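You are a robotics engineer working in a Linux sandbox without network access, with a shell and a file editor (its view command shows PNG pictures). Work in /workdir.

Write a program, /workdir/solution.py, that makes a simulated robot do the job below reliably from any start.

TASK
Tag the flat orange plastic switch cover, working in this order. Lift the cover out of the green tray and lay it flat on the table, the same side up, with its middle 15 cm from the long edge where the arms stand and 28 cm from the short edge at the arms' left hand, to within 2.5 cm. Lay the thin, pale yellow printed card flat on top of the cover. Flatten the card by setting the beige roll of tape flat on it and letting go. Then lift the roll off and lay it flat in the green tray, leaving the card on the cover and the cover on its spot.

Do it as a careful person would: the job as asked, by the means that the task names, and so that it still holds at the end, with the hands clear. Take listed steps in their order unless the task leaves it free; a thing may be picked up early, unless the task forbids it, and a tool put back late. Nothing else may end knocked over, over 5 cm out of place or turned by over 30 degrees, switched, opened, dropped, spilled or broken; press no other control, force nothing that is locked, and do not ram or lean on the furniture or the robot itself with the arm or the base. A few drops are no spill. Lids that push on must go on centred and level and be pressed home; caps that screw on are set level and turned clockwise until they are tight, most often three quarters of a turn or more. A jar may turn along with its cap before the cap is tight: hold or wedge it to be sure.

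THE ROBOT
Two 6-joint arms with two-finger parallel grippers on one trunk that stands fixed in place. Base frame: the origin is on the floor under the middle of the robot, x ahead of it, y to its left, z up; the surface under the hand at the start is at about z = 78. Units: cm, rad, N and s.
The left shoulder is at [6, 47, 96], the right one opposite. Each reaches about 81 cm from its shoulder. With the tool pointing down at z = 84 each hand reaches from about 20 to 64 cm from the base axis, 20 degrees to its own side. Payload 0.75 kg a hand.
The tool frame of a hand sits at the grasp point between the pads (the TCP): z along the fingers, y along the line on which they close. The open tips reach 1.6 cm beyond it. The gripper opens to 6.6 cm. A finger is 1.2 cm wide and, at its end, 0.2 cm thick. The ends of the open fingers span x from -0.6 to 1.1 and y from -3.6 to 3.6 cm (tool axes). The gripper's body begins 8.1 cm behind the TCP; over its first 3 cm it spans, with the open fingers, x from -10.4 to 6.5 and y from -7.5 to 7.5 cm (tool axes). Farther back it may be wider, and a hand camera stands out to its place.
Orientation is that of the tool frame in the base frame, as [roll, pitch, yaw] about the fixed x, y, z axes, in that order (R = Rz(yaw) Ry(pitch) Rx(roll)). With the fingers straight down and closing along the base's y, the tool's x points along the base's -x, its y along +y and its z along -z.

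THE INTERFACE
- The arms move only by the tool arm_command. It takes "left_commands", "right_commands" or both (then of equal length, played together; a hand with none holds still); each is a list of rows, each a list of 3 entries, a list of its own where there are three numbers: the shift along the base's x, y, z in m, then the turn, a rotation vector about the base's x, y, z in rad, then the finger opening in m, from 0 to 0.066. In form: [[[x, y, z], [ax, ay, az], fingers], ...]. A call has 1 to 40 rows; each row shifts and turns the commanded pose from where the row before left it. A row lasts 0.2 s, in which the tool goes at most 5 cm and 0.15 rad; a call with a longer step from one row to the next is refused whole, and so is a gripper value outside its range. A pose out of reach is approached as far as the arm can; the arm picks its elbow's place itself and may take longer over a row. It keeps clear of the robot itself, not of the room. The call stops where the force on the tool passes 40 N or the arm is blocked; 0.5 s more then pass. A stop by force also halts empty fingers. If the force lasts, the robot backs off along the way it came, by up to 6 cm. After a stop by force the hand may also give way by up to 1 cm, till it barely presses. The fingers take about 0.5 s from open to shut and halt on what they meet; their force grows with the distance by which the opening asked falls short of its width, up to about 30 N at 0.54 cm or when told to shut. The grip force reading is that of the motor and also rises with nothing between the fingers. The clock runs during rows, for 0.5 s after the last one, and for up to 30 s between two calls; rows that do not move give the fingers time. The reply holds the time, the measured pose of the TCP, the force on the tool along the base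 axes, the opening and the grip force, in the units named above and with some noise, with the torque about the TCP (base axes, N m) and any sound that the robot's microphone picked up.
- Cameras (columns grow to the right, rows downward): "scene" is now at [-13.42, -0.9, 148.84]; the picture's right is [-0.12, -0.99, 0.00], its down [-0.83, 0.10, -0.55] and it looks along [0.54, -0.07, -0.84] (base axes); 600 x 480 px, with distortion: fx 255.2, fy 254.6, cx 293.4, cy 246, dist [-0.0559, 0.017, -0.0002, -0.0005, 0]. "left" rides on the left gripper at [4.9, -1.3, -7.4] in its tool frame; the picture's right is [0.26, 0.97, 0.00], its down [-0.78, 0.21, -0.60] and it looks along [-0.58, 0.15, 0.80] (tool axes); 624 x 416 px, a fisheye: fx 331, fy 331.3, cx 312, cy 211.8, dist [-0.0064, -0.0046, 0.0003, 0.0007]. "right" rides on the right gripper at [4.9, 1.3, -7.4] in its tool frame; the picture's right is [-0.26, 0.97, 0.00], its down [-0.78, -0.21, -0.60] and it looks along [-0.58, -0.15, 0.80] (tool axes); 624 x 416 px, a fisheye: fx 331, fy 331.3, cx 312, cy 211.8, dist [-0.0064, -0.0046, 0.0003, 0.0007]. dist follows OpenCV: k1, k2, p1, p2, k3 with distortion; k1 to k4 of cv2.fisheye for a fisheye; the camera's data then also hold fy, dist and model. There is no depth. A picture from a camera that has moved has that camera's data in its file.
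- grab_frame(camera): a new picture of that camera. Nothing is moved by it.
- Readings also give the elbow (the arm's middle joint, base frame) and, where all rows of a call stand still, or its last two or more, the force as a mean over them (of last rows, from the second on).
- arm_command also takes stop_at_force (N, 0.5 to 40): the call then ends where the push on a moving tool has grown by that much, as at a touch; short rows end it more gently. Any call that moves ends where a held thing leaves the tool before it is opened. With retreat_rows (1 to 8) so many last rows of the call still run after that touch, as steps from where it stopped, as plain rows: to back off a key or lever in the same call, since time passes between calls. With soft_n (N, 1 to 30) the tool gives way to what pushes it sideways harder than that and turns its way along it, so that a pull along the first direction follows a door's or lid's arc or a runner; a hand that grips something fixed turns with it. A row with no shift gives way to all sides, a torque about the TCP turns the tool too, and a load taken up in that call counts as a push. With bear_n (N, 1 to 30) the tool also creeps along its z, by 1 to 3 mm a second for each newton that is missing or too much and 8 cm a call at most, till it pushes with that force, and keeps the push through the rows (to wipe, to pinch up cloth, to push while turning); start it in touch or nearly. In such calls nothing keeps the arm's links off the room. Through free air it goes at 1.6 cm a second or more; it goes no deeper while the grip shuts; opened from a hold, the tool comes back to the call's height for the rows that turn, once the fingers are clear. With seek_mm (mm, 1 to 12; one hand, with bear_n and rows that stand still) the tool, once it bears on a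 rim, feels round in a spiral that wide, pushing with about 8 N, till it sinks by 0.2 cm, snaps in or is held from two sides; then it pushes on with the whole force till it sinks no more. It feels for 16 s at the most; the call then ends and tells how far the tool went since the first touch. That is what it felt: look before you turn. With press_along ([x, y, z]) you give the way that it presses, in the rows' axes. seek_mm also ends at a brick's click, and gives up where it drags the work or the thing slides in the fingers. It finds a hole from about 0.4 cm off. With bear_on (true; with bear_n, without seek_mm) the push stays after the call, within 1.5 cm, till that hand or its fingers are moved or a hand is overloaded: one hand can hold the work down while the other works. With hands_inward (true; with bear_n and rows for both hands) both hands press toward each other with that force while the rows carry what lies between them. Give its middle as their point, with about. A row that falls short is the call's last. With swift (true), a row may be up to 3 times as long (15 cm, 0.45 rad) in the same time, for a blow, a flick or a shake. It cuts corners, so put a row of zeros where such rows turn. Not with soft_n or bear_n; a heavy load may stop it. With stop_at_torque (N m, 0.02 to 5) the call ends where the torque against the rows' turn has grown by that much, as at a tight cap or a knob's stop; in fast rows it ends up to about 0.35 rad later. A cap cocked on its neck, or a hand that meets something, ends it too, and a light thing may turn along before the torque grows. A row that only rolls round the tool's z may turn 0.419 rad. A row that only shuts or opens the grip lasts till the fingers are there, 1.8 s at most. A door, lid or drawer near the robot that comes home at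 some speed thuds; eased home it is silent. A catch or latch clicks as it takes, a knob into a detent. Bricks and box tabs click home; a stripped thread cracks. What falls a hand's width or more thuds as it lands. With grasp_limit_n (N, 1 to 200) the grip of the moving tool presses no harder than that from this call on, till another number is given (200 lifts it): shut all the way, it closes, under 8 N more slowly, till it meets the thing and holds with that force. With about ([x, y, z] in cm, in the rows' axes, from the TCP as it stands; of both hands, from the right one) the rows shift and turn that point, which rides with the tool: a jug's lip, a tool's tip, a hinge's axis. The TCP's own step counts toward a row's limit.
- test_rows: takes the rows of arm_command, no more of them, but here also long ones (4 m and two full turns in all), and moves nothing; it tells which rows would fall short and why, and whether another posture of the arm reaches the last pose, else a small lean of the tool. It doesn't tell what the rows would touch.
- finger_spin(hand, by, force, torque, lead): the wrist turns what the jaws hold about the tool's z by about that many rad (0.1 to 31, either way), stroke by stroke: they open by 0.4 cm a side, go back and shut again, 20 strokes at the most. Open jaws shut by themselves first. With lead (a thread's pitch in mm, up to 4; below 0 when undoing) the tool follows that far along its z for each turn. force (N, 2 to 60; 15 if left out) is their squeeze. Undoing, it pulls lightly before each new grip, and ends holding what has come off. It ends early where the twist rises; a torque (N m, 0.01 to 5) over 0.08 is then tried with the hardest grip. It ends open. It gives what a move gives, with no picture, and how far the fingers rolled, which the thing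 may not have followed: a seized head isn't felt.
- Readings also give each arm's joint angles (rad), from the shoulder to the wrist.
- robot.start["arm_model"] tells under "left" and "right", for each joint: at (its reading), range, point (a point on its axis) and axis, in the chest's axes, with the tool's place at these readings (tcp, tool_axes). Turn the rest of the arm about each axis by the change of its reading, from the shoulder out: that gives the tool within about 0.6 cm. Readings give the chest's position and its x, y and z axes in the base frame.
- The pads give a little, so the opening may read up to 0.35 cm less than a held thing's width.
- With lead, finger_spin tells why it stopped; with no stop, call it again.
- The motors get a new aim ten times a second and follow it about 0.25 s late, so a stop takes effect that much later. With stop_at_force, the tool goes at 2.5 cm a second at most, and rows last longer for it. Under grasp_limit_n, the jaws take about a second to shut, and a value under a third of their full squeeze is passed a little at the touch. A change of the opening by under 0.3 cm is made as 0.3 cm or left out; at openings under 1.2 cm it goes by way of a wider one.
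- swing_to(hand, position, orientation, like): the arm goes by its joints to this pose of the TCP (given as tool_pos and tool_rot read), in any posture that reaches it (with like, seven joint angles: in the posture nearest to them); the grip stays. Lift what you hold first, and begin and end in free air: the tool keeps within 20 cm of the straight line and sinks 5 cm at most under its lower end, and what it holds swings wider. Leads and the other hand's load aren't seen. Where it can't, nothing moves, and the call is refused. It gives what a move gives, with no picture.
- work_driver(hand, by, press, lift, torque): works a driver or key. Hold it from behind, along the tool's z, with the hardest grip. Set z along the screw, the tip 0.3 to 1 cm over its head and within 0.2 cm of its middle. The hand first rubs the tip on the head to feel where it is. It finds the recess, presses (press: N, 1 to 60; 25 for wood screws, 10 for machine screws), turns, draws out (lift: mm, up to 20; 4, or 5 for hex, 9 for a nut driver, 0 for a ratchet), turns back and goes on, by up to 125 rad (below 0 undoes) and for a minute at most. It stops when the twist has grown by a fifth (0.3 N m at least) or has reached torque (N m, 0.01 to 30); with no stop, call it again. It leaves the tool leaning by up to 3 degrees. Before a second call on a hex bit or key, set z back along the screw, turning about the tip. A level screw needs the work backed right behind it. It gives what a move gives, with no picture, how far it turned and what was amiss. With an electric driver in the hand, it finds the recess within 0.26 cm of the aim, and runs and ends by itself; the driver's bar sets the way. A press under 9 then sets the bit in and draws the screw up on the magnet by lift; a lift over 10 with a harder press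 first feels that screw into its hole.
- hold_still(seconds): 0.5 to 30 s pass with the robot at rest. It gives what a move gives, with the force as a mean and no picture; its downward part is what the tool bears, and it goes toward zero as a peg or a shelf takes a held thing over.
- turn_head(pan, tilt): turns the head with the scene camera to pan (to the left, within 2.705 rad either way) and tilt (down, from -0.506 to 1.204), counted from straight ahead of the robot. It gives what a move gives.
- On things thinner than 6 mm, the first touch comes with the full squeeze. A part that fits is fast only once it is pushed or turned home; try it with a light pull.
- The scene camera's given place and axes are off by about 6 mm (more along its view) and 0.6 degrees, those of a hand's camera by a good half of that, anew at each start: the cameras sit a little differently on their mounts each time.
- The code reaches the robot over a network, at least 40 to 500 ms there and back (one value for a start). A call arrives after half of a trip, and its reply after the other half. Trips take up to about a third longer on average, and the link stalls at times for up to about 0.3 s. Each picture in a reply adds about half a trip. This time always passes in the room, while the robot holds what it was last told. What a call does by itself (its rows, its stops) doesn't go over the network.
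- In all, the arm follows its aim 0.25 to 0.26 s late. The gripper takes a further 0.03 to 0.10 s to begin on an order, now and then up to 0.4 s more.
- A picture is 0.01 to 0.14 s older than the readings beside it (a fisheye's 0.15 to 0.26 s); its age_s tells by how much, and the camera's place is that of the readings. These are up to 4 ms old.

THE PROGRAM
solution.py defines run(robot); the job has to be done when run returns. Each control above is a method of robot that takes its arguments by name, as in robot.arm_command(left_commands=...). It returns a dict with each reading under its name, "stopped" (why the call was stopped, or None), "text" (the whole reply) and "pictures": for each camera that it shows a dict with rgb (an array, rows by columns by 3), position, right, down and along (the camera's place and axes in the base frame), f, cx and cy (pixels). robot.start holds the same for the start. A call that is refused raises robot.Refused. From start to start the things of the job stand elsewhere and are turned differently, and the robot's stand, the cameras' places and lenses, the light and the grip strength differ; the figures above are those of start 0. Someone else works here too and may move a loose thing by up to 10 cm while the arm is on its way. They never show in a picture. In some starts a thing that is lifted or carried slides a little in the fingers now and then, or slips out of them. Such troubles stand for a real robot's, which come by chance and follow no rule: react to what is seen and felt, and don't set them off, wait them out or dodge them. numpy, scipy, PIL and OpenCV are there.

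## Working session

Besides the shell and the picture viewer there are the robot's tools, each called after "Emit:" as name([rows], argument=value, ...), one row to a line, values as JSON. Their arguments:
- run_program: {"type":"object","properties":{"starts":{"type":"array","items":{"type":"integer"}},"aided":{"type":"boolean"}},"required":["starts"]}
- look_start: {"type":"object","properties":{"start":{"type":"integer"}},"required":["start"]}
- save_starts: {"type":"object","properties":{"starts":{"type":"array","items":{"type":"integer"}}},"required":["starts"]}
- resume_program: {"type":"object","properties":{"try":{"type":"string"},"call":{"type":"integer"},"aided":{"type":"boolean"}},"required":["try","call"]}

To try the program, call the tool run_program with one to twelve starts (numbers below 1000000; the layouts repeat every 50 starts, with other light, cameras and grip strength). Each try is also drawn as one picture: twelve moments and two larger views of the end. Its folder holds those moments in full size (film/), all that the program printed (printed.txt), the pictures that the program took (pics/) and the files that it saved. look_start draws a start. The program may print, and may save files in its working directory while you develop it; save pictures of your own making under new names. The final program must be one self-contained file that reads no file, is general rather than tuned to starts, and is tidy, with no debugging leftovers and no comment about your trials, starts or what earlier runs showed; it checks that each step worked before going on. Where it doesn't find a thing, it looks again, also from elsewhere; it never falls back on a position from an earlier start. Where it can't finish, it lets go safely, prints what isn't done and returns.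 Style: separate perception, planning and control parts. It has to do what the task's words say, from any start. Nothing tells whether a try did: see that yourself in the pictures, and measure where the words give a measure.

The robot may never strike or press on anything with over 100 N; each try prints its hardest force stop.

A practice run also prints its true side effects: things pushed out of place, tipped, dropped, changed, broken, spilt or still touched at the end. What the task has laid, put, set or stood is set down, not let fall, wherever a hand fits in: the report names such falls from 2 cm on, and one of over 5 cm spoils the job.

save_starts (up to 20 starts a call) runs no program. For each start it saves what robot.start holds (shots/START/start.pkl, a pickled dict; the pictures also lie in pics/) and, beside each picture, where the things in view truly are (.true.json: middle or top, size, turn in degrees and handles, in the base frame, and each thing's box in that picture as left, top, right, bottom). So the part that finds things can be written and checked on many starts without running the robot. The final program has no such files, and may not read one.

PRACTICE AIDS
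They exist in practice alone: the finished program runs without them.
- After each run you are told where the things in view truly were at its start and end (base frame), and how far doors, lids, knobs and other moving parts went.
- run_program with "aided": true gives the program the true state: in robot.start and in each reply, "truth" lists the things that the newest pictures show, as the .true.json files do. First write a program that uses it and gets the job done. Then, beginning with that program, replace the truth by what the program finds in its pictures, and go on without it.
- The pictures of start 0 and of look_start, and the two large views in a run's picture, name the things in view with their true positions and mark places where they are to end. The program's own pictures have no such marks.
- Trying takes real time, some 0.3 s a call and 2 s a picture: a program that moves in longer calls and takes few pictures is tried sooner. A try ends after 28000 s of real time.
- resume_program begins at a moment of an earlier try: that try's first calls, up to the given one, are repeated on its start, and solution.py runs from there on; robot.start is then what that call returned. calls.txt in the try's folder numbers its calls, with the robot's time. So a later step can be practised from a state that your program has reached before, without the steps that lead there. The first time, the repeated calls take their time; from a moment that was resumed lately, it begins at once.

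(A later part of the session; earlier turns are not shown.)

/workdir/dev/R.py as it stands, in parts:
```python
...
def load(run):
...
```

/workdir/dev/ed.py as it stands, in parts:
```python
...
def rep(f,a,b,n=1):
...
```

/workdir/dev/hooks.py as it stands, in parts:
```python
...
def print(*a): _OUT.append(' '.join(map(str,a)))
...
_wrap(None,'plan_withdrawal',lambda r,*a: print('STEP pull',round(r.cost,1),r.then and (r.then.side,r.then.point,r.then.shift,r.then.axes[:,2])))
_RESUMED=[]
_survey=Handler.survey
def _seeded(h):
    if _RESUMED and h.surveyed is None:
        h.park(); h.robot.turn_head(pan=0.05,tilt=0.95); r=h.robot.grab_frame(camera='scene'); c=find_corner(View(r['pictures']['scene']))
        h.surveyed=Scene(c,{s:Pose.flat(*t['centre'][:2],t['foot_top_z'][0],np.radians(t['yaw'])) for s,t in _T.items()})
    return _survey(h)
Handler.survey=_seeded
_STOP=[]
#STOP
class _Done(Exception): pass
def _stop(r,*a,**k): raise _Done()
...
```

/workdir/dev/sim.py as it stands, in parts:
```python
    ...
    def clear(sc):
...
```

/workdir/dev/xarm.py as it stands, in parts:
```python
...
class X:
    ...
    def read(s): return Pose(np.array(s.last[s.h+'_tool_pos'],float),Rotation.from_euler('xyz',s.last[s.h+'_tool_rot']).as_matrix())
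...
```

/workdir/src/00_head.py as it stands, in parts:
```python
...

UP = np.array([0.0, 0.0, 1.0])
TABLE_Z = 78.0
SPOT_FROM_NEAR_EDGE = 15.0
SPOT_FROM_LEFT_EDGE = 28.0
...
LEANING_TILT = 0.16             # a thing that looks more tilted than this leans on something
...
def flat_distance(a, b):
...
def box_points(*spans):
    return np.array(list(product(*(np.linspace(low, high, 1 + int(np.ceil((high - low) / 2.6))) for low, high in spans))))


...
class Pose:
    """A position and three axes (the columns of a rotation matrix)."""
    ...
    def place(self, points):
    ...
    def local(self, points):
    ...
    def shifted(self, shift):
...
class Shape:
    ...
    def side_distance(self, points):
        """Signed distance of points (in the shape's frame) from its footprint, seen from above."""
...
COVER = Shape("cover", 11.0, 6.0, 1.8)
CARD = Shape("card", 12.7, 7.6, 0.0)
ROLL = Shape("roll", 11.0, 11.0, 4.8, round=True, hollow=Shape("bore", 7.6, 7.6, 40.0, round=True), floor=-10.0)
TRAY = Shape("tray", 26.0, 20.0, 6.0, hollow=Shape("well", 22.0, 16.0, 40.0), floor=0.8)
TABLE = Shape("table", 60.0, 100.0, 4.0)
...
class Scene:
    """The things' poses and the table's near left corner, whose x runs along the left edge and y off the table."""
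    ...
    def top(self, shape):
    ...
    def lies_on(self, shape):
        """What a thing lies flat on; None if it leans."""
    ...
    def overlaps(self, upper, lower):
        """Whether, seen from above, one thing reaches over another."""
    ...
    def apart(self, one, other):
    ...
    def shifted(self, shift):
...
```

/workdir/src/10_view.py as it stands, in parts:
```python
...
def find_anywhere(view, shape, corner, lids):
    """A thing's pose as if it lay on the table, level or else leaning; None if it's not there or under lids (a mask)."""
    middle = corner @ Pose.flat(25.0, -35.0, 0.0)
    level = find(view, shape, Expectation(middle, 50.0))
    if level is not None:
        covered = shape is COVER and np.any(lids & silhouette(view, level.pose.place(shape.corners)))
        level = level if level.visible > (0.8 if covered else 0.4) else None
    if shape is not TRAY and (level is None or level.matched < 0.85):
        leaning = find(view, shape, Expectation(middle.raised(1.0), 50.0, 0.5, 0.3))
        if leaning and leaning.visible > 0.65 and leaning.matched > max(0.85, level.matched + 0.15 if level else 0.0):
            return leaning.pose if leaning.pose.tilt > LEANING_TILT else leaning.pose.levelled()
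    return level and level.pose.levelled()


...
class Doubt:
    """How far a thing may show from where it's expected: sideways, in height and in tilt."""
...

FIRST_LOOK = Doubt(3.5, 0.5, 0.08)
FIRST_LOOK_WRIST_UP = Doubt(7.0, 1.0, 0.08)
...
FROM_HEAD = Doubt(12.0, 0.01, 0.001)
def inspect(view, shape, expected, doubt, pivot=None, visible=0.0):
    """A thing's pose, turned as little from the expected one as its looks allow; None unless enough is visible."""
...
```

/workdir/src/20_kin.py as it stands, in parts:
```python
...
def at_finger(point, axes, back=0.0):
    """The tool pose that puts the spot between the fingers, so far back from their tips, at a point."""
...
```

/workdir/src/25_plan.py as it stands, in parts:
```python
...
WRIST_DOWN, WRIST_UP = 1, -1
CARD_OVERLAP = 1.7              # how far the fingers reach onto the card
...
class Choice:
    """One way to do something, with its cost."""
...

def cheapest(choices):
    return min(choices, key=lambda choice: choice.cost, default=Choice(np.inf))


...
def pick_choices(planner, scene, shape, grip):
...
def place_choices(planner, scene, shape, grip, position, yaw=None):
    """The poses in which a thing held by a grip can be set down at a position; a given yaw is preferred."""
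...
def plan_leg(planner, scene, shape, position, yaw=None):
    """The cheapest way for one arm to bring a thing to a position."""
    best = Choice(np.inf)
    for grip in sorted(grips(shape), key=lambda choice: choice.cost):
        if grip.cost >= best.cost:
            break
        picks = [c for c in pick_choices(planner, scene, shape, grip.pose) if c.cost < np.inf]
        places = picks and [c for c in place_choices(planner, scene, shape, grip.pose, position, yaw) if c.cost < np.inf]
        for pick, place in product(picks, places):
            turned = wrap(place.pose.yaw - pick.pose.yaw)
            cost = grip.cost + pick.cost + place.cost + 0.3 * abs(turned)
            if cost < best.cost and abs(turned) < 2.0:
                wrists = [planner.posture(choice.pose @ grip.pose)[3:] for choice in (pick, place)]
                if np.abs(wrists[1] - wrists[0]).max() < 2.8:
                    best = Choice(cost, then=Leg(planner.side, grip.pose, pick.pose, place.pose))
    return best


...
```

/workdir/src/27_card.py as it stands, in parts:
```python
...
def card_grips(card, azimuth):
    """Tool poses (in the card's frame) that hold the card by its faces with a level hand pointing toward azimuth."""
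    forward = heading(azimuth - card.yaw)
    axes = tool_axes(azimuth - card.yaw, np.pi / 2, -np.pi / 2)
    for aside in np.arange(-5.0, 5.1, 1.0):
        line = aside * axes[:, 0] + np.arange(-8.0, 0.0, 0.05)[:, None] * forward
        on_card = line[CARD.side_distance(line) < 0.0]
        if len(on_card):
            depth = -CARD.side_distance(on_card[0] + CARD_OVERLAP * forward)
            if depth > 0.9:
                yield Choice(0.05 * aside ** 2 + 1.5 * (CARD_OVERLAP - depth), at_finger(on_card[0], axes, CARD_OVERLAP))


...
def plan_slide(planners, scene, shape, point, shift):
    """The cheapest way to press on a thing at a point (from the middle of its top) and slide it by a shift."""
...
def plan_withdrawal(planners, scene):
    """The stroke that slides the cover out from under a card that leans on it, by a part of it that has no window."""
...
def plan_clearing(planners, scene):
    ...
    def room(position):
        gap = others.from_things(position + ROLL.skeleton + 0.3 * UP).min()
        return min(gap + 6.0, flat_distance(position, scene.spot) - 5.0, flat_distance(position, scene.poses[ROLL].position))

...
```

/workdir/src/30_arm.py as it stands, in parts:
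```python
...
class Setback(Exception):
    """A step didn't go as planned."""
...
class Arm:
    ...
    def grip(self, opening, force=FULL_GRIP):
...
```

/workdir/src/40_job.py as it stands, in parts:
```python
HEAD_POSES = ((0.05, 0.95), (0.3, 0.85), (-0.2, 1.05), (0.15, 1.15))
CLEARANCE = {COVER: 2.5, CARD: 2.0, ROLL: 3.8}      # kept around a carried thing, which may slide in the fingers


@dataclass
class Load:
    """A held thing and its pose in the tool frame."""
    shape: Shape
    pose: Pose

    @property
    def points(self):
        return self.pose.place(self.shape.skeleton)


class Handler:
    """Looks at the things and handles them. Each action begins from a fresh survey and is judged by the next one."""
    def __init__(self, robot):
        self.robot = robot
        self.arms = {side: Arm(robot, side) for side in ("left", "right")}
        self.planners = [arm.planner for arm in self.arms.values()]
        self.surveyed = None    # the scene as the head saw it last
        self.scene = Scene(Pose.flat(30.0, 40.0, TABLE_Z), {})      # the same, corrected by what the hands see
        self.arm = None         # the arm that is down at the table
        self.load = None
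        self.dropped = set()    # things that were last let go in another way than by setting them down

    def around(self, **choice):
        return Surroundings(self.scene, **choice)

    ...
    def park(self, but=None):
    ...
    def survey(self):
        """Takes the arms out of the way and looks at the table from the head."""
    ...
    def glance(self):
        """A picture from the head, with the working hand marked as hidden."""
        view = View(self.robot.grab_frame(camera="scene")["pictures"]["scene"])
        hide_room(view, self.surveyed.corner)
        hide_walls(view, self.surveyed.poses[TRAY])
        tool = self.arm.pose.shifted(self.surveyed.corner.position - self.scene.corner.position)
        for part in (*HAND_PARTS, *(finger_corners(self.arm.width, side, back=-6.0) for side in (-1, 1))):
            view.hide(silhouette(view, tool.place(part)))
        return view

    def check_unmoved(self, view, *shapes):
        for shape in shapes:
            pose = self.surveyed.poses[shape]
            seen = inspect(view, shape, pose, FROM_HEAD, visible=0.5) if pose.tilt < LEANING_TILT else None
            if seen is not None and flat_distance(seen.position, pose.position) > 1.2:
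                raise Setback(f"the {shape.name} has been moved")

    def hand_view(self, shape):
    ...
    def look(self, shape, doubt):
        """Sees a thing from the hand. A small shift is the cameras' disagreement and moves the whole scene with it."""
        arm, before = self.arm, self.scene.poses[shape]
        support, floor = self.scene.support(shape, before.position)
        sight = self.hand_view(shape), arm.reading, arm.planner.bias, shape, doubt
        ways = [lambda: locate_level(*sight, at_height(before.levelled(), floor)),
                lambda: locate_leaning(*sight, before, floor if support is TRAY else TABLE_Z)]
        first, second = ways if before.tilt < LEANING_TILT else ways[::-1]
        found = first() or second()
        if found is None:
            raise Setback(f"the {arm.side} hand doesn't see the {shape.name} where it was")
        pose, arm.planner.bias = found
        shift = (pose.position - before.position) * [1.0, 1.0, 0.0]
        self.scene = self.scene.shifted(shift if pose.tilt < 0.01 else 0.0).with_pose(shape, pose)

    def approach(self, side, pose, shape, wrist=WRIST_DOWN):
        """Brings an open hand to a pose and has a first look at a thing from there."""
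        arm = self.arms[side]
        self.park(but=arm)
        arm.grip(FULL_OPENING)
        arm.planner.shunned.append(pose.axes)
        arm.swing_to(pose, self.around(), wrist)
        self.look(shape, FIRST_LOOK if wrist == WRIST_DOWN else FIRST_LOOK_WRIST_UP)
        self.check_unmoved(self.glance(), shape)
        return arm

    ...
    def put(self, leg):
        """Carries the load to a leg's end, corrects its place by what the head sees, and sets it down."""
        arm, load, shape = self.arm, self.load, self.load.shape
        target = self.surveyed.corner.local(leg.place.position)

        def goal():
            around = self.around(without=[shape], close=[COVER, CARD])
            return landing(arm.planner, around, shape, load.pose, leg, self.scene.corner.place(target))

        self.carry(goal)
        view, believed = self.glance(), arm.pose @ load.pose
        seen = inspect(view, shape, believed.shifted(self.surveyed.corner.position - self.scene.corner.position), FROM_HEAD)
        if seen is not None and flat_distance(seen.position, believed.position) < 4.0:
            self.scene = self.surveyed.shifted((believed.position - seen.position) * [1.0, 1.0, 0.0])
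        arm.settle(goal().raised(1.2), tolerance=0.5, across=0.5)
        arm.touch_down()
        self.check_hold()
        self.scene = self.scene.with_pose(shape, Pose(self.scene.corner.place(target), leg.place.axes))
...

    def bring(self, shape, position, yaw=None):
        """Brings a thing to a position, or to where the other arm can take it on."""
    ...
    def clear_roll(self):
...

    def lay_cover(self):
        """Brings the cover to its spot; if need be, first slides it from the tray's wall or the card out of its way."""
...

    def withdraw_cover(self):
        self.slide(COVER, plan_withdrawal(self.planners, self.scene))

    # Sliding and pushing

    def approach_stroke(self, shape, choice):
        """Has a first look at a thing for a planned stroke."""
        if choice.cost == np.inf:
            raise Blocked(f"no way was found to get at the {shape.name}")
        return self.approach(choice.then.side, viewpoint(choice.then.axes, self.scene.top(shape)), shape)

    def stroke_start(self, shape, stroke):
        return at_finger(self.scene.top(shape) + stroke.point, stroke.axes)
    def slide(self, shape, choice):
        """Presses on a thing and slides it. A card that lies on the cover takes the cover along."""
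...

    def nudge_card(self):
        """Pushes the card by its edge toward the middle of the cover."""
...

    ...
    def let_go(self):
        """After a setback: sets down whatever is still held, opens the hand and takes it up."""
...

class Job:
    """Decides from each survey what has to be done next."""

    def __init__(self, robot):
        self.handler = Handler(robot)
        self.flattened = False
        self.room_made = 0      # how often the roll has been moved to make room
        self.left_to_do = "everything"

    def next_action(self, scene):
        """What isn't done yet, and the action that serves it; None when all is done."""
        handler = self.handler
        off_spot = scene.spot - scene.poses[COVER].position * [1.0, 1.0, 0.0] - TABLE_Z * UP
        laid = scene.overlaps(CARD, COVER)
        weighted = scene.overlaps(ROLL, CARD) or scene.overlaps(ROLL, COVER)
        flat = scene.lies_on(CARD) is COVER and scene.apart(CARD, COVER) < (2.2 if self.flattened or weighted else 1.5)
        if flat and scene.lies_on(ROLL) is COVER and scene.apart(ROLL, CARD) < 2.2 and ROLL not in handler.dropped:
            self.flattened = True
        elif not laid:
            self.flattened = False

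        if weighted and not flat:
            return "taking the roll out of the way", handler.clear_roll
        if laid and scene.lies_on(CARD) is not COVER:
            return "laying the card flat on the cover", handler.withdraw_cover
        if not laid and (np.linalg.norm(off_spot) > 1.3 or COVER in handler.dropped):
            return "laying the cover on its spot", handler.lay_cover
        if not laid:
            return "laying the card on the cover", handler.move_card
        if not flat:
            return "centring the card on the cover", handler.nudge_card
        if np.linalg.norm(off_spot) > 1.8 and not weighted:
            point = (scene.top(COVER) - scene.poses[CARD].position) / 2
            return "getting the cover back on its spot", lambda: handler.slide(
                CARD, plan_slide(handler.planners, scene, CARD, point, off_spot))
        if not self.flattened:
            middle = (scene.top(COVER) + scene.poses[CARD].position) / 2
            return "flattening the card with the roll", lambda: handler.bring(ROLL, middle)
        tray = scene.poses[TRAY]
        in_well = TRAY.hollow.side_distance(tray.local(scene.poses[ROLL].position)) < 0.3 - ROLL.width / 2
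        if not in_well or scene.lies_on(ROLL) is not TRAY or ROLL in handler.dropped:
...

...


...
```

```bash
cd /workdir; dev/lg.sh 026_start27 0 60 | cut -c1-200; python3 dev/R.py 3 0.8 026_start27:20,24,36
```

```text
pic 4 scene cover[50.0, -35.0, 79.7]y0t0z[78.8, 80.6] card[60.2, 12.6, 78.0]y135t0z[78.0, 78.0] roll[41.0, 8.4, 80.4]y-11t0z[78.0, 82.8]
SURVEY corner [34.53 26.24 78. ]y-0 tray[ 15.36 -60.31 0. ]y0 cover[ 15.37 -60.54 0.8 ]y-2 card[ 25.55 -12.57 0. ]y-44 roll[ 6.41 -16.92 0. ]y2
STEP laying the cover on its spot
LEG cover right tilt20lo [ 49.37 -34.43 78.8 ]y-2 -> [49.29 -1.89 78. ]y45
 [6 t12] r at[ 43.28 -34.3 88.73] w6.61 swing_to err[-0.33 -0.07 -0.41][-0.5 0.8 -0.4] q [ 0.41 0.11 2.09 -0.25 0.66 0.62]
pic 7 right 
 locate cover exp [ 49.37 -34.43 78.8 ]y-2 -> [ 49.8 -35.73 78.8 ]y-2 lean[-2.9 -1.4 2.9] rise0.29 vis1.00 m1.00 odd0.9
pic 8 scene 
 inspect cover rel None nofit
 [9 t14] r at[ 48.09 -35.36 85.65] w6.61 pick err[-0.02 0.31 -0.27][-0. 0. -0.]
pic 11 right cover[44.7, -39.4, 79.7]y-2t0z[78.8, 80.6]
 locate cover exp [ 49.8 -35.73 78.8 ]y-2 -> None nofit
 locate cover exp [ 49.8 -35.73 78.8 ]y-2 -> None nofit
Setback: the right hand doesn't see the cover where it was
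pic 15 scene 
SURVEY corner [34.53 26.24 78. ]y-0 tray[ 15.36 -60.3 0. ]y0 cover[ 10.07 -64.9 0.8 ]y-3 card[ 25.55 -12.57 0. ]y-44 roll[ 6.41 -16.91 0. ]y2
STEP laying the cover on its spot
LEG cover None
 [17 t28] r at[ 41.09 -40.88 90.05] w6.61 swing_to err[-0.57 -0.22 -0.4 ][ 0.5 0.9 -0.3] q [ 0.21 0.05 2.08 -0.09 0.88 -1.01]
pic 18 right 
 locate cover exp [ 44.03 -38.75 78.8 ]y-3 -> [ 43.64 -38.27 78.8 ]y-3 lean[1.5 3.5 5.7] rise0.67 vis0.55 m1.00 odd1.6
pic 19 scene 
 inspect cover rel [-0.06 0.04 -0. ][ 0. 0. -0.3] vis0.51 m0.98 odd0.0
 [20 t31] r at[ 43.52 -37.76 86.52] w0.00 slide err[ 0.02 -0. -0.16][-0.3 0.3 -0. ]
 [21 t32] r at[ 43.57 -37.53 83.68] w0.00 slide err[0.07 0.23 0. ][ 0.3 -0.3 0.2]
 [23 t36] r at[ 43.65 -37.47 82.69] w0.00 touch_down F [-0.48, 1.05, 8.63]
pic 24 right cover[44.8, -39.4, 79.7]y-2t0z[78.8, 80.6]
 overlap 0.56
Setback: the cover isn't under the right hand's fingers
pic 28 scene cover[44.7, -39.5, 79.7]y-1t0z[78.8, 80.6]
SURVEY corner [34.53 25.9 78. ]y-0 tray[ 15.09 -60.03 0. ]y-0 cover[ 9.67 -64.7 0.8 ]y-1 card[ 25.5 -12.34 0. ]y-44 roll[ 6.34 -16.61 0. ]y-1
STEP laying the cover on its spot
LEG cover None
 [30 t49] r at[ 42.69 -41.75 89.83] w6.59 swing_to err[-0.05 -0.1 -0.62][ 0.8 1.4 -0.1] q [ 0.13 0.09 2.04 0.04 0.86 -1.68]
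pic 31 right 
 locate cover exp [ 43.91 -38.84 78.8 ]y-1 -> [ 44.39 -39.39 78.8 ]y-1 lean[-2.7 -0.2 4.5] rise0.13 vis0.56 m1.00 odd0.6
pic 32 scene 
 inspect cover rel [-0.07 0.05 -0. ][ 0. -0. -0.5] vis0.51 m1.00 odd0.0
 [33 t52] r at[ 43.89 -39.16 86.75] w0.00 slide err[-0.13 -0.16 0.07][-0.4 -0.2 0.1]
 [34 t54] r at[ 43.66 -38.9 83.38] w0.00 slide err[-0.36 0.1 -0.3 ][0. 0.4 0.1]
 [36 t58] r at[ 43.67 -38.91 82.35] w0.00 touch_down F [-0.75, -0.07, 8.42]
pic 37 right 
 overlap 0.82
 [40 t64] r at[ 49. -34.44 82.35] w0.00 rub [ 5.45 4.65 -0. ]
pic 44 scene cover[49.9, -35.0, 79.7]y-1t0z[78.8, 80.6]
SURVEY corner [34.53 26.24 78. ]y-0 tray[ 15.36 -60.31 0. ]y0 cover[ 15.23 -60.53 0.8 ]y-2 card[ 25.55 -12.57 0. ]y-44 roll[ 6.42 -16.92 0. ]y4
STEP laying the cover on its spot
LEG cover right tilt20lo [ 49.23 -34.42 78.8 ]y-3 -> [49.29 -1.89 78. ]y45
 [46 t76] r at[ 43.17 -34.44 88.74] w6.59 swing_to err[-0.3 -0.28 -0.41][-0.7 0.7 -0.3] q [ 0.39 0.1 2.1 -0.22 0.65 0.69]
pic 47 right 
 locate cover exp [ 49.23 -34.42 78.8 ]y-3 -> [ 49.7 -35.64 78.8 ]y-3 lean[-2.7 -1.5 3.9] rise0.25 vis1.00 m1.00 odd0.4
pic 48 scene 
 inspect cover rel None nofit
 [49 t78] r at[ 47.95 -35.17 85.7 ] w6.59 pick err[-0.05 0.39 -0.22][ 0.1 -0.1 0.4]
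pic 51 right 
 locate cover exp [ 49.7 -35.64 78.8 ]y-3 -> [ 49.78 -35.75 78.8 ]y-3 lean[-2.9 -0.8 3.9] rise0.16 vis0.82 m1.00 odd0.8
pic 53 right 
 locate cover exp [ 49.78 -35.75 78.8 ]y-3 -> [ 49.77 -35.77 78.8 ]y-3 lean[-2.9 -0.9 3.9] rise0.18 vis0.78 m1.00 odd0.1
 [54 t82] r at[ 49.94 -35.73 81.1 ] w6.59 pick err[0.06 0.05 0.15][ 0.1 -0.2 -0.2]
 [55 t84] r at[ 50.16 -35.78 81.12] w5.89 grip 0.0 33.3
 [56 t86] r at[ 50.14 -35.75 83.71] w5.89 carry err[-0.02 0.03 -0.11][ 0.2 0.5 -0.3]
pic 57 right cover[50.1, -35.1, 82.3]y-2t0z[81.4, 83.2]
 inspect cover rel [ 0.21 -0.01 0.04][-0.1 -0.7 -0.1] vis0.63 m1.00 odd0.1
 [58 t88] r at[ 50.52 -24.49 89.35] w5.89 carry err[ 0.44 -0.27 0.07][ 0.4 -0. -0.2]
pic 59 right cover[50.4, -23.9, 87.9]y14t1z[86.9, 88.9]
 inspect cover rel [-0. 0.03 -0.03][-0. 0.2 -0. ] vis0.64 m1.00 odd0.0
 [60 t91] r at[ 49.98 -12.93 82.82] w5.89 carry err[-0.25 -0.1 -0.49][-0.2 0.3 -0.1]Traceback (most recent call last):
  File "/workdir/dev/R.py", line 41, in <module>
    ims+=[(f'{run[-7:]}:{n}',cv2.imread(P[int(n)]['file'])) for n in ns.split(',')]
                                        ~^^^^^^^^
KeyError: 20
```

```bash
cd /workdir; cat dev/ed.py dev/chk.py dev/lint.py; python3 dev/lint.py x; grep -n "next_action\|left_to_do" dev/*.py | cut -c1-200
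```

```text
import sys
def rep(f,a,b,n=1):
    p='/workdir/src/'+[x for x in __import__('os').listdir('/workdir/src') if x.startswith(f)][0]; s=open(p).read()
    assert s.count(a)==n,(f,s.count(a),a[:80]); open(p,'w').write(s.replace(a,b))
# per run: steps, and the true stack when the roll was first seen resting on the card
import sys,glob,re,numpy as np
for d in sorted(sum([glob.glob('/workdir/runs/'+a) for a in sys.argv[1:]],[])):
    T={};steps=[];stack='';last=''
    for l in open(d+'/dbg.txt'):
        for n,c,t in re.findall(r'(cover|card|roll)T\[(.*?)\]y-?\d+t(\d+)',l): T[n]=(np.array(eval(c)),int(t))
        if l.startswith('STEP') and not l.startswith(('STEP nudge','STEP pull')):
            w=l.split(); k={'laying the cover':'C','laying the card':'K','flattening the card':'R','laying the roll':'T','centring the card':'n','getting the cover':'b','taking the roll':'x'}.get(' '.join(w[1:4]),'.'); steps.append(k)
            if k=='T' and not stack and T: stack=f"roll-card{(T['roll'][0]-T['card'][0]).round(1)} t{T['roll'][1]} card-cover{(T['card'][0]-T['cover'][0]).round(1)} t{T['card'][1]}"
        if l.startswith('Setback'): steps.append('!')
        if l.startswith('LAY'): last=' '.join(l.split()[1:4])
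    print(d.split('/')[-1],''.join(steps),stack,last)
import ast,builtins,glob,sys
src=''.join(open(f).read() for f in sorted(glob.glob('/workdir/src/*.py'))); t=ast.parse(src)
defs=set(dir(builtins)); used=set(); attrs=set(); top=set(); meths=set()
for n in ast.walk(t):
    if isinstance(n,(ast.FunctionDef,ast.ClassDef)): defs.add(n.name); meths.add(n.name)
    elif isinstance(n,ast.arg): defs.add(n.arg)
    elif isinstance(n,ast.alias): defs.add((n.asname or n.name)); top.add(n.asname or n.name)
    elif isinstance(n,ast.ExceptHandler) and n.name: defs.add(n.name)
    elif isinstance(n,ast.Name):
        (used if isinstance(n.ctx,ast.Load) else defs).add(n.id)
        if not isinstance(n.ctx,ast.Load): top.add(n.id)
    elif isinstance(n,ast.Attribute): attrs.add(n.attr)
if used-defs: print('UNDEFINED',used-defs)
un={n for n in (top|meths)-used-attrs if not n.startswith('_') and n!='run'}
if un: print('unused',un)
if len(sys.argv)>1: print('long lines',[i+1 for i,l in enumerate(src.split('\n')) if len(l)>120])
long lines [71, 577, 1012, 1073, 1333, 1707]
dev/hooks.py:67:_wrap(Job,'next_action',lambda r,*a: print('STEP',r and r[0]))
```

```bash
cd /workdir; cp -r src /tmp/src_bak_026; python3 - <<'P'
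exec(open('dev/ed.py').read())
import glob
# level mask
rep('00','UP = np.array([0.0, 0.0, 1.0])\n','UP = np.array([0.0, 0.0, 1.0])\nLEVEL = np.array([1.0, 1.0, 0.0])   # times a vector: its level part\n')
for f in glob.glob('src/*.py'):
    s=open(f).read(); s=s.replace('* [1.0, 1.0, 0.0]','* LEVEL'); open(f,'w').write(s)
rep('00','''    return np.array(list(product(*(np.linspace(low, high, 1 + int(np.ceil((high - low) / 2.6))) for low, high in spans))))''',
'''    """A grid of points that fills a box, given its span along each axis."""
    lines = [np.linspace(low, high, 1 + int(np.ceil((high - low) / 2.6))) for low, high in spans]
    return np.array(list(product(*lines)))''')
rep('10','''"""A thing's pose as if it lay on the table, level or else leaning; None if it's not there or under lids (a mask)."""''',
'''"""A thing's pose as if it lay on the table, level or else leaning; None if it's missing or under lids (a mask)."""''')
rep('10','FIRST_LOOK = Doubt(3.5, 0.5, 0.08)','FIRST_LOOK = Doubt(5.5, 0.5, 0.08)')
rep('25','''        places = picks and [c for c in place_choices(planner, scene, shape, grip.pose, position, yaw) if c.cost < np.inf]
''','''        places = picks and possible(place_choices(planner, scene, shape, grip.pose, position, yaw))
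''')
rep('25','''        picks = [c for c in pick_choices(planner, scene, shape, grip.pose) if c.cost < np.inf]
''','''        picks = possible(pick_choices(planner, scene, shape, grip.pose))
''')
rep('25','''def cheapest(choices):''','''def possible(choices):
    return [choice for choice in choices if choice.cost < np.inf]


def cheapest(choices):''')
rep('27','''                yield Choice(0.05 * aside ** 2 + 1.5 * (CARD_OVERLAP - depth), at_finger(on_card[0], axes, CARD_OVERLAP))''',
'''                cost = 0.05 * aside ** 2 + 1.5 * (CARD_OVERLAP - depth)
                yield Choice(cost, at_finger(on_card[0], axes, CARD_OVERLAP))''')
rep('27','''        return min(gap + 6.0, flat_distance(position, scene.spot) - 5.0, flat_distance(position, scene.poses[ROLL].position))''',
'''        moved = flat_distance(position, scene.poses[ROLL].position)
        return min(gap + 6.0, flat_distance(position, scene.spot) - 5.0, moved)''')
rep('40','''        view, believed = self.glance(), arm.pose @ load.pose
        seen = inspect(view, shape, believed.shifted(self.surveyed.corner.position - self.scene.corner.position), FROM_HEAD)
''','''        believed = arm.pose @ load.pose
        seen = inspect(self.glance(), shape, believed.shifted(-self.disagreement), FROM_HEAD)
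''')
rep('40','''        tool = self.arm.pose.shifted(self.surveyed.corner.position - self.scene.corner.position)
''','''        tool = self.arm.pose.shifted(-self.disagreement)
''')
rep('40','''    def around(self, **choice):''','''    @property
    def disagreement(self):
        """By how much the working hand sees the scene shifted against the head."""
        return self.scene.corner.position - self.surveyed.corner.position

    def around(self, **choice):''')
rep('40','''    def check_unmoved(self, view, *shapes):
        for shape in shapes:
            pose = self.surveyed.poses[shape]
            seen = inspect(view, shape, pose, FROM_HEAD, visible=0.5) if pose.tilt < LEANING_TILT else None
            if seen is not None and flat_distance(seen.position, pose.position) > 1.2:
                raise Setback(f"the {shape.name} has been moved")
''','''    def check_unmoved(self, shape):
        """Checks that a thing lies where it was surveyed: from the head or, if that can't see it, from the hand."""
        pose = self.surveyed.poses[shape]
        seen = inspect(self.glance(), shape, pose, FROM_HEAD, visible=0.5) if pose.tilt < LEANING_TILT else None
        if seen is None:
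            moved = np.linalg.norm(self.disagreement) > USUAL_DISAGREEMENT[self.arm.wrist]
        else:
            moved = flat_distance(seen.position, pose.position) > 1.2
        if moved:
            raise Setback(f"the {shape.name} has been moved")
''')
rep('40','self.check_unmoved(self.glance(), shape)','self.check_unmoved(shape)')
rep('40','''CLEARANCE = {COVER: 2.5, CARD: 2.0, ROLL: 3.8}      # kept around a carried thing, which may slide in the fingers
''','''CLEARANCE = {COVER: 2.5, CARD: 2.0, ROLL: 3.8}      # kept around a carried thing, which may slide in the fingers
USUAL_DISAGREEMENT = {WRIST_DOWN: 3.3, WRIST_UP: 5.5}               # between the head's camera and a hand's, at most
STEPS = ("lay the cover on its spot", "lay the card flat on the cover", "flatten the card with the roll",
         "lay the roll in the tray")
''')
rep('40','''        self.surveyed = None    # the scene as the head saw it last
        self.scene = Scene(Pose.flat(30.0, 40.0, TABLE_Z), {})      # the same, corrected by what the hands see
''','''        self.surveyed = None    # the scene as the head saw it last
        self.scene = UNSEEN     # the same, corrected by what the hands see
''')
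rep('40','''HEAD_POSES = ((0.05, 0.95), (0.3, 0.85), (-0.2, 1.05), (0.15, 1.15))
''','''HEAD_POSES = ((0.05, 0.95), (0.3, 0.85), (-0.2, 1.05), (0.15, 1.15))    # pan and tilt for a survey, tried in turn
UNSEEN = Scene(Pose.flat(30.0, 40.0, TABLE_Z), {})  # before the first survey: a table top to keep the hands above
''')
rep('40','''    def lay_cover(self):''','''    def flatten_card(self):
        self.bring(ROLL, (self.scene.top(COVER) + self.scene.poses[CARD].position) / 2)

    def stow_roll(self):
        self.bring(ROLL, self.scene.poses[TRAY].place([0.0, 0.0, TRAY.floor]))

    def lay_cover(self):''')
rep('40','''    def withdraw_cover(self):
        self.slide(COVER, plan_withdrawal(self.planners, self.scene))

''','')
rep('40','''    def nudge_card(self):''','''    def withdraw_cover(self):
        """Slides the cover out from under a card that leans on it."""
        self.slide(COVER, plan_withdrawal(self.planners, self.scene))

    def shift_stack(self):
        """Slides the cover back onto its spot together with the card that lies on it."""
        scene = self.scene
        point = (scene.top(COVER) - scene.poses[CARD].position) / 2
        shift = (scene.spot - scene.poses[COVER].position) * LEVEL
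        self.slide(CARD, plan_slide(self.planners, scene, CARD, point, shift))

    def nudge_card(self):''')
s=open('src/40_job.py').read()
s=s[:s.index('class Job:')]+'''class Job:
    """Decides from each survey what has to be done next."""

    def __init__(self, robot):
        self.handler = Handler(robot)
        self.flattened = False
        self.room_made = 0      # how often the roll has been moved to make room
        self.undone = STEPS

    def next_action(self, scene):
        """Notes which steps aren't done and gives the action that serves the first of them; None when all is done."""
        handler = self.handler
        off_spot = flat_distance(scene.spot, scene.poses[COVER].position)
        laid = scene.overlaps(CARD, COVER)
        weighted = scene.overlaps(ROLL, CARD) or scene.overlaps(ROLL, COVER)
        flat = scene.lies_on(CARD) is COVER and scene.apart(CARD, COVER) < (2.2 if self.flattened or weighted else 1.5)
        if flat and scene.lies_on(ROLL) is COVER and scene.apart(ROLL, CARD) < 2.2 and ROLL not in handler.dropped:
            self.flattened = True
        elif not laid:
            self.flattened = False
        off_walls = -TRAY.hollow.side_distance(scene.poses[TRAY].local(scene.poses[ROLL].position))
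        stowed = scene.lies_on(ROLL) is TRAY and off_walls > ROLL.width / 2 - 0.3 and ROLL not in handler.dropped
        self.undone = [step for step, done in zip(STEPS, (off_spot < 2.5, flat, self.flattened, stowed)) if not done]

        if weighted and not flat:
            return handler.clear_roll
        if not laid:
            return handler.lay_cover if off_spot > 1.3 or COVER in handler.dropped else handler.move_card
        if not flat:
            return handler.nudge_card if scene.lies_on(CARD) is COVER else handler.withdraw_cover
        if off_spot > 1.8 and not weighted:
            return handler.shift_stack
        if not self.flattened:
            return handler.flatten_card
        return None if stowed else handler.stow_roll

    def advance(self):
        """Surveys the table and carries out one action. Tells whether the job is done."""
        action = self.next_action(self.handler.survey())
        if action is None:
            return True
        try:
            action()
        except Blocked:
            if self.handler.scene.lies_on(ROLL) is not TABLE or self.room_made == 2:
                raise
            self.handler.clear_roll()
            self.room_made += 1
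        for planner in self.handler.planners:
            planner.shunned.clear()
        return False


def run(robot):
    job = Job(robot)
    failures = 0
    for _ in range(MOST_ACTIONS):
        try:
            if job.advance():
                print("Done.")
                return
            failures = 0
        except Exception as trouble:        # whatever has gone wrong, nothing may stay in a hand
            print(f"{type(trouble).__name__}: {trouble}")
            failures += 1
            with suppress(Setback, robot.Refused):
                job.handler.let_go()
            if failures == MOST_FAILURES_IN_A_ROW:
                break
    with suppress(Setback, robot.Refused):
        job.handler.park()
    print("Not done: " + ("; ".join(job.undone) or "a last check of the table") + ".")
'''
s=s.replace('''         "lay the roll in the tray")
''','''         "lay the roll in the tray")
MOST_ACTIONS = 30
MOST_FAILURES_IN_A_ROW = 8
''')
open('src/40_job.py','w').write(s)
h=open('dev/hooks.py').read()
h=h.replace("print('STEP',r and r[0])","print('STEP',r and r.__name__)").replace("class _Done(Exception)","class _Done(BaseException)")
h=h.replace("_RESUMED=[]\n","""_RESUMED=[]
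_adv=Job.advance
def _advance(j):
    try: return _adv(j)
    except Setback: raise
    except Exception: print("CRASH "+" ".join(traceback.format_exc().split("\\n")[-2:-5:-1])); print("  "+traceback.format_exc()[-1500:].replace("\\n","\\n  ")); raise
Job.advance=_advance
""")
open('dev/hooks.py','w').write(h)
c=open('dev/chk.py').read()
c=c.replace("'taking the roll':'x'}","'taking the roll':'x','lay_cover':'C','move_card':'K','flatten_card':'R','stow_roll':'T','nudge_card':'n','shift_stack':'b','clear_roll':'x','withdraw_cover':'w'}").replace("l.startswith('Setback')","l.startswith(('Setback','Blocked','CRASH'))")
open('dev/chk.py','w').write(c)
P
dev/build.sh; python3 dev/lint.py x; grep -n "next_action\|step\[" dev/sim.py dev/sv2.py | head
```

```text
2078 solution.py
long lines []
```

Emit:
run_program(starts=[50,51,52,53,54,55,56,57,58,59,60,61], aided=true)

```text
start 50: the program ran to its end; ended at 222 s after 133 calls; force stops 0; side effects: none; picture: runs/027_start50/film.png
truly, at the start (base frame, cm): blank switch cover middle [52.9, -35.0, 79.7], turned 0.0 degrees; moulder table top [55.0, -30.0, 78.0], turned 0.0 degrees; head route card middle [63.1, 14.9, 78.0], turned 21.0 degrees; tape roll middle [45.8, 12.5, 80.4], turned 174.0 degrees; moulder good tray top [52.9, -35.0, 78.8], turned 0.0 degrees; moulder good tray middle [52.9, -35.0, 81.0], turned 0.0 degrees
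truly, at the end (base frame, cm): blank switch cover middle [49.9, -7.8, 78.9], turned 59.0 degrees; moulder table top [55.0, -30.0, 78.0], turned 0.0 degrees; head route card middle [48.6, -7.3, 79.8], turned 62.0 degrees; tape roll middle [53.5, -35.2, 81.2], turned -169.0 degrees; moulder good tray top [52.9, -35.0, 78.8], turned 0.0 degrees; measuring jug middle [55.9, -60.0, 85.2], turned 90.0 degrees; moulder good tray middle [52.9, -35.0, 81.0], turned 0.0 degrees
Done.

start 51: the program ran to its end; ended at 280 s after 172 calls; force stops 0; side effects: route card on the floor; route card was dropped, not set down; picture: runs/027_start51/film.png
truly, at the start (base frame, cm): blank switch cover middle [45.0, -39.3, 79.7], turned 0.0 degrees; moulder table top [50.0, -30.0, 78.0], turned 0.0 degrees; head route card middle [58.6, 14.2, 78.0], turned -90.0 degrees; tape roll middle [35.6, 3.9, 80.4], turned 37.0 degrees; moulder good tray top [45.0, -39.3, 78.8], turned 0.0 degrees; moulder good tray middle [45.0, -39.3, 81.0], turned 0.0 degrees; measuring jug middle [48.0, -64.2, 85.2], turned 90.0 degrees
truly, at the end (base frame, cm): blank switch cover middle [45.0, -7.7, 78.9], turned -59.0 degrees; moulder table top [50.0, -30.0, 78.0], turned 0.0 degrees; head route card middle [68.2, 14.2, 0.0], turned -163.0 degrees; tape roll middle [63.7, 13.6, 80.4], turned -8.0 degrees; moulder good tray top [45.0, -39.3, 78.8], turned 0.0 degrees; measuring jug middle [48.0, -64.2, 85.2], turned 90.0 degrees; moulder good tray middle [45.0, -39.3, 81.0], turned 0.0 degrees
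Setback: the card isn't in the left hand | Setback: not all things were found on the table | Setback: not all things were found on the table | Setback: not all things were found on the table | Setback: not all things were found on the table | Setback: not all things were found on the table

start 52: the program ran to its end; ended at 256 s after 131 calls; force stops 0; side effects: none; picture: runs/027_start52/film.png
truly, at the start (base frame, cm): blank switch cover middle [47.9, -30.0, 79.7], turned 0.0 degrees; moulder table top [50.0, -25.0, 78.0], turned 0.0 degrees; head route card middle [53.1, 17.6, 78.0], turned 103.0 degrees; tape roll middle [38.7, 13.7, 80.4], turned -118.0 degrees; moulder good tray top [47.9, -30.0, 78.8], turned 0.0 degrees; moulder good tray middle [47.9, -30.0, 81.0], turned 0.0 degrees
truly, at the end (base frame, cm): blank switch cover middle [44.9, -2.8, 78.9], turned 3.0 degrees; moulder table top [50.0, -25.0, 78.0], turned 0.0 degrees; head route card middle [44.0, -2.9, 79.8], turned -175.0 degrees; tape roll middle [48.0, -30.4, 81.2], turned -125.0 degrees; moulder good tray top [47.9, -30.0, 78.8], turned 0.0 degrees; measuring jug middle [50.9, -55.0, 85.2], turned 90.0 degrees; moulder good tray middle [47.9, -30.0, 81.0], turned 0.0 degrees
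Done.

start 53: the program ran to its end; ended at 242 s after 131 calls; force stops 0; side effects: none; picture: runs/027_start53/film.png
truly, at the start (base frame, cm): blank switch cover middle [41.9, -30.0, 79.7], turned 0.0 degrees; moulder table top [50.0, -25.0, 78.0], turned 0.0 degrees; head route card middle [57.7, 18.3, 78.0], turned -43.0 degrees; tape roll middle [35.7, 14.7, 80.4], turned -13.0 degrees; moulder good tray top [41.9, -30.0, 78.8], turned 0.0 degrees; moulder good tray middle [41.9, -30.0, 81.0], turned 0.0 degrees; measuring jug middle [44.9, -55.0, 85.2], turned 90.0 degrees
truly, at the end (base frame, cm): blank switch cover middle [44.8, -2.7, 78.9], turned 16.0 degrees; moulder table top [50.0, -25.0, 78.0], turned 0.0 degrees; head route card middle [44.4, -2.3, 79.8], turned 25.0 degrees; tape roll middle [41.2, -29.9, 81.2], turned -14.0 degrees; moulder good tray top [41.9, -30.0, 78.8], turned 0.0 degrees; measuring jug middle [44.9, -55.0, 85.2], turned 90.0 degrees; moulder good tray middle [41.9, -30.0, 81.0], turned 0.0 degrees
Done.

start 54: the program ran to its end; ended at 612 s after 293 calls; force stops 0; side effects: none; picture: runs/027_start54/film.png
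truly, at the start (base frame, cm): blank switch cover middle [52.2, -35.0, 79.7], turned 0.0 degrees; moulder table top [50.0, -30.0, 78.0], turned 0.0 degrees; head route card middle [61.8, 15.0, 78.0], turned -9.0 degrees; tape roll middle [40.2, 9.4, 80.4], turned 128.0 degrees; moulder good tray top [52.2, -35.0, 78.8], turned 0.0 degrees; moulder good tray middle [52.2, -35.0, 81.0], turned 0.0 degrees
truly, at the end (base frame, cm): blank switch cover middle [44.0, -7.9, 78.9], turned 75.0 degrees; moulder table top [50.0, -30.0, 78.0], turned 0.0 degrees; head route card middle [44.8, -6.9, 79.8], turned 68.0 degrees; tape roll middle [51.6, -35.0, 81.2], turned -133.0 degrees; moulder good tray top [52.2, -35.0, 78.8], turned 0.0 degrees; measuring jug middle [55.2, -60.0, 85.2], turned 90.0 degrees; moulder good tray middle [52.2, -35.0, 81.0], turned 0.0 degrees
Setback: the right arm was stopped: stopped in row 9 (right hand): the | Setback: the left hand doesn't see the card where it was | Setback: the left hand doesn't see the card where it was | Done.

start 55: the program ran to its end; ended at 223 s after 155 calls; force stops 0; side effects: route card on the floor; picture: runs/027_start55/film.png
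truly, at the start (base frame, cm): blank switch cover middle [47.5, -30.0, 79.7], turned 0.0 degrees; moulder table top [50.0, -25.0, 78.0], turned 0.0 degrees; head route card middle [60.4, 19.2, 78.0], turned 171.0 degrees; tape roll middle [41.5, 9.0, 80.4], turned -179.0 degrees; moulder good tray top [47.5, -30.0, 78.8], turned 0.0 degrees; moulder good tray middle [47.5, -30.0, 81.0], turned 0.0 degrees
truly, at the end (base frame, cm): blank switch cover middle [45.2, -3.0, 78.9], turned 45.0 degrees; moulder table top [50.0, -25.0, 78.0], turned 0.0 degrees; head route card middle [46.1, 8.2, 0.0], turned 116.0 degrees; tape roll middle [41.5, 9.0, 80.4], turned -179.0 degrees; moulder good tray top [47.5, -30.0, 78.8], turned 0.0 degrees; measuring jug middle [50.5, -55.0, 85.2], turned 90.0 degrees; moulder good tray middle [47.5, -30.0, 81.0], turned 0.0 degrees
Setback: the card isn't in the left hand | Setback: not all things were found on the table | Setback: not all things were found on the table | Setback: not all things were found on the table | Setback: not all things were found on the table | Setback: the left hand doesn't see the card where it was

start 56: the program ran to its end; ended at 223 s after 126 calls; force stops 0; side effects: none; picture: runs/027_start56/film.png
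truly, at the start (base frame, cm): blank switch cover middle [45.0, -27.6, 79.7], turned 0.0 degrees; moulder table top [50.0, -25.0, 78.0], turned 0.0 degrees; head route card middle [51.0, 16.7, 78.0], turned -86.0 degrees; tape roll middle [39.3, 10.5, 80.4], turned 174.0 degrees; moulder good tray top [45.0, -27.6, 78.8], turned 0.0 degrees; moulder good tray middle [45.0, -27.6, 81.0], turned 0.0 degrees; measuring jug middle [48.0, -52.5, 85.2], turned 90.0 degrees
truly, at the end (base frame, cm): blank switch cover middle [45.2, -2.8, 78.9], turned 2.0 degrees; moulder table top [50.0, -25.0, 78.0], turned 0.0 degrees; head route card middle [44.5, -3.4, 79.8], turned -6.0 degrees; tape roll middle [44.8, -27.7, 81.2], turned 140.0 degrees; moulder good tray top [45.0, -27.6, 78.8], turned 0.0 degrees; measuring jug middle [48.0, -52.5, 85.2], turned 90.0 degrees; moulder good tray middle [45.0, -27.6, 81.0], turned 0.0 degrees
Done.

start 57: the program ran to its end; ended at 254 s after 157 calls; force stops 0; side effects: none; picture: runs/027_start57/film.png
truly, at the start (base frame, cm): blank switch cover middle [45.0, -26.7, 79.7], turned 0.0 degrees; moulder table top [50.0, -25.0, 78.0], turned 0.0 degrees; head route card middle [63.6, 17.5, 78.0], turned -119.0 degrees; tape roll middle [45.9, 14.3, 80.4], turned 35.0 degrees; moulder good tray top [45.0, -26.7, 78.8], turned 0.0 degrees; moulder good tray middle [45.0, -26.7, 81.0], turned 0.0 degrees
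truly, at the end (base frame, cm): blank switch cover middle [44.8, -2.9, 78.9], turned -90.0 degrees; moulder table top [50.0, -25.0, 78.0], turned 0.0 degrees; head route card middle [44.0, -3.6, 79.8], turned -86.0 degrees; tape roll middle [44.5, -27.7, 81.2], turned 40.0 degrees; moulder good tray top [45.0, -26.7, 78.8], turned 0.0 degrees; measuring jug middle [48.0, -51.7, 85.2], turned 90.0 degrees; moulder good tray middle [45.0, -26.7, 81.0], turned 0.0 degrees
Setback: the right hand doesn't see the cover where it was | Done.

start 58: the program ran to its end; ended at 269 s after 158 calls; force stops 0; side effects: none; picture: runs/027_start58/film.png
truly, at the start (base frame, cm): blank switch cover middle [50.0, -30.3, 79.7], turned 0.0 degrees; moulder table top [55.0, -20.0, 78.0], turned 0.0 degrees; head route card middle [68.7, 17.5, 78.0], turned 111.0 degrees; tape roll middle [46.2, 15.0, 80.4], turned 166.0 degrees; moulder good tray top [50.0, -30.3, 78.8], turned 0.0 degrees; measuring jug middle [53.0, -55.3, 85.2], turned 90.0 degrees
truly, at the end (base frame, cm): blank switch cover middle [49.3, 2.2, 78.9], turned 45.0 degrees; moulder table top [55.0, -20.0, 78.0], turned 0.0 degrees; head route card middle [50.4, 2.7, 79.8], turned -168.0 degrees; tape roll middle [50.1, -30.3, 81.2], turned 165.0 degrees; moulder good tray top [50.0, -30.3, 78.8], turned 0.0 degrees; measuring jug middle [53.0, -55.3, 85.2], turned 90.0 degrees; moulder good tray middle [50.0, -30.3, 81.0], turned 0.0 degrees
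Setback: the right hand doesn't see the cover where it was | Done.

start 59: the program ran to its end; ended at 296 s after 129 calls; force stops 0; side effects: none; picture: runs/027_start59/film.png
truly, at the start (base frame, cm): blank switch cover middle [49.9, -30.0, 79.7], turned 0.0 degrees; moulder table top [50.0, -25.0, 78.0], turned 0.0 degrees; head route card middle [56.6, 14.1, 78.0], turned -147.0 degrees; tape roll middle [37.8, 10.4, 80.4], turned 118.0 degrees; moulder good tray top [49.9, -30.0, 78.8], turned 0.0 degrees; moulder good tray middle [49.9, -30.0, 81.0], turned 0.0 degrees
truly, at the end (base frame, cm): blank switch cover middle [45.1, -2.5, 78.9], turned 62.0 degrees; moulder table top [50.0, -25.0, 78.0], turned 0.0 degrees; head route card middle [45.2, -3.2, 79.8], turned -89.0 degrees; tape roll middle [49.6, -30.3, 81.2], turned 125.0 degrees; moulder good tray top [49.9, -30.0, 78.8], turned 0.0 degrees; measuring jug middle [52.9, -55.0, 85.2], turned 90.0 degrees; moulder good tray middle [49.9, -30.0, 81.0], turned 0.0 degrees
Done.

start 60: the program ran to its end; ended at 290 s after 137 calls; force stops 0; side effects: none; picture: runs/027_start60/film.png
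truly, at the start (base frame, cm): blank switch cover middle [50.0, -29.4, 79.7], turned 0.0 degrees; moulder table top [55.0, -20.0, 78.0], turned 0.0 degrees; head route card middle [67.9, 21.6, 78.0], turned -121.0 degrees; tape roll middle [45.1, 19.6, 80.4], turned 26.0 degrees; moulder good tray top [50.0, -29.4, 78.8], turned 0.0 degrees; moulder good tray middle [50.0, -29.4, 81.0], turned 0.0 degrees; measuring jug middle [53.0, -54.4, 85.2], turned 90.0 degrees
truly, at the end (base frame, cm): blank switch cover middle [50.3, 2.1, 78.9], turned 59.0 degrees; moulder table top [55.0, -20.0, 78.0], turned 0.0 degrees; head route card middle [50.6, 2.4, 79.8], turned -85.0 degrees; tape roll middle [50.0, -29.4, 81.2], turned 29.0 degrees; moulder good tray top [50.0, -29.4, 78.8], turned 0.0 degrees; measuring jug middle [53.0, -54.4, 85.2], turned 90.0 degrees; moulder good tray middle [50.0, -29.4, 81.0], turned 0.0 degrees
Setback: the left hand doesn't see the card where it was | Done.

start 61: the program ran to its end; ended at 246 s after 244 calls; force stops 0; side effects: none; picture: runs/027_start61/film.png
truly, at the start (base frame, cm): blank switch cover middle [50.5, -30.0, 79.7], turned 0.0 degrees; moulder table top [50.0, -25.0, 78.0], turned 0.0 degrees; head route card middle [64.6, 16.2, 78.0], turned -74.0 degrees; tape roll middle [42.1, 8.6, 80.4], turned -22.0 degrees; moulder good tray top [50.5, -30.0, 78.8], turned 0.0 degrees; moulder good tray middle [50.5, -30.0, 81.0], turned 0.0 degrees; measuring jug middle [53.5, -55.0, 85.2], turned 90.0 degrees
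truly, at the end (base frame, cm): blank switch cover middle [46.2, -2.5, 78.9], turned 47.0 degrees; moulder table top [50.0, -25.0, 78.0], turned 0.0 degrees; head route card middle [60.3, 21.5, 78.0], turned -74.0 degrees; tape roll middle [42.1, 8.6, 80.4], turned -22.0 degrees; moulder good tray top [50.5, -30.0, 78.8], turned 0.0 degrees; measuring jug middle [53.5, -55.0, 85.2], turned 90.0 degrees; moulder good tray middle [50.5, -30.0, 81.0], turned 0.0 degrees
Setback: not all things were found on the table | Setback: not all things were found on the table | Setback: not all things were found on the table | Setback: not all things were found on the table | Setback: the right hand doesn't see the cover where it was | Setback: not all things were found on the table
```

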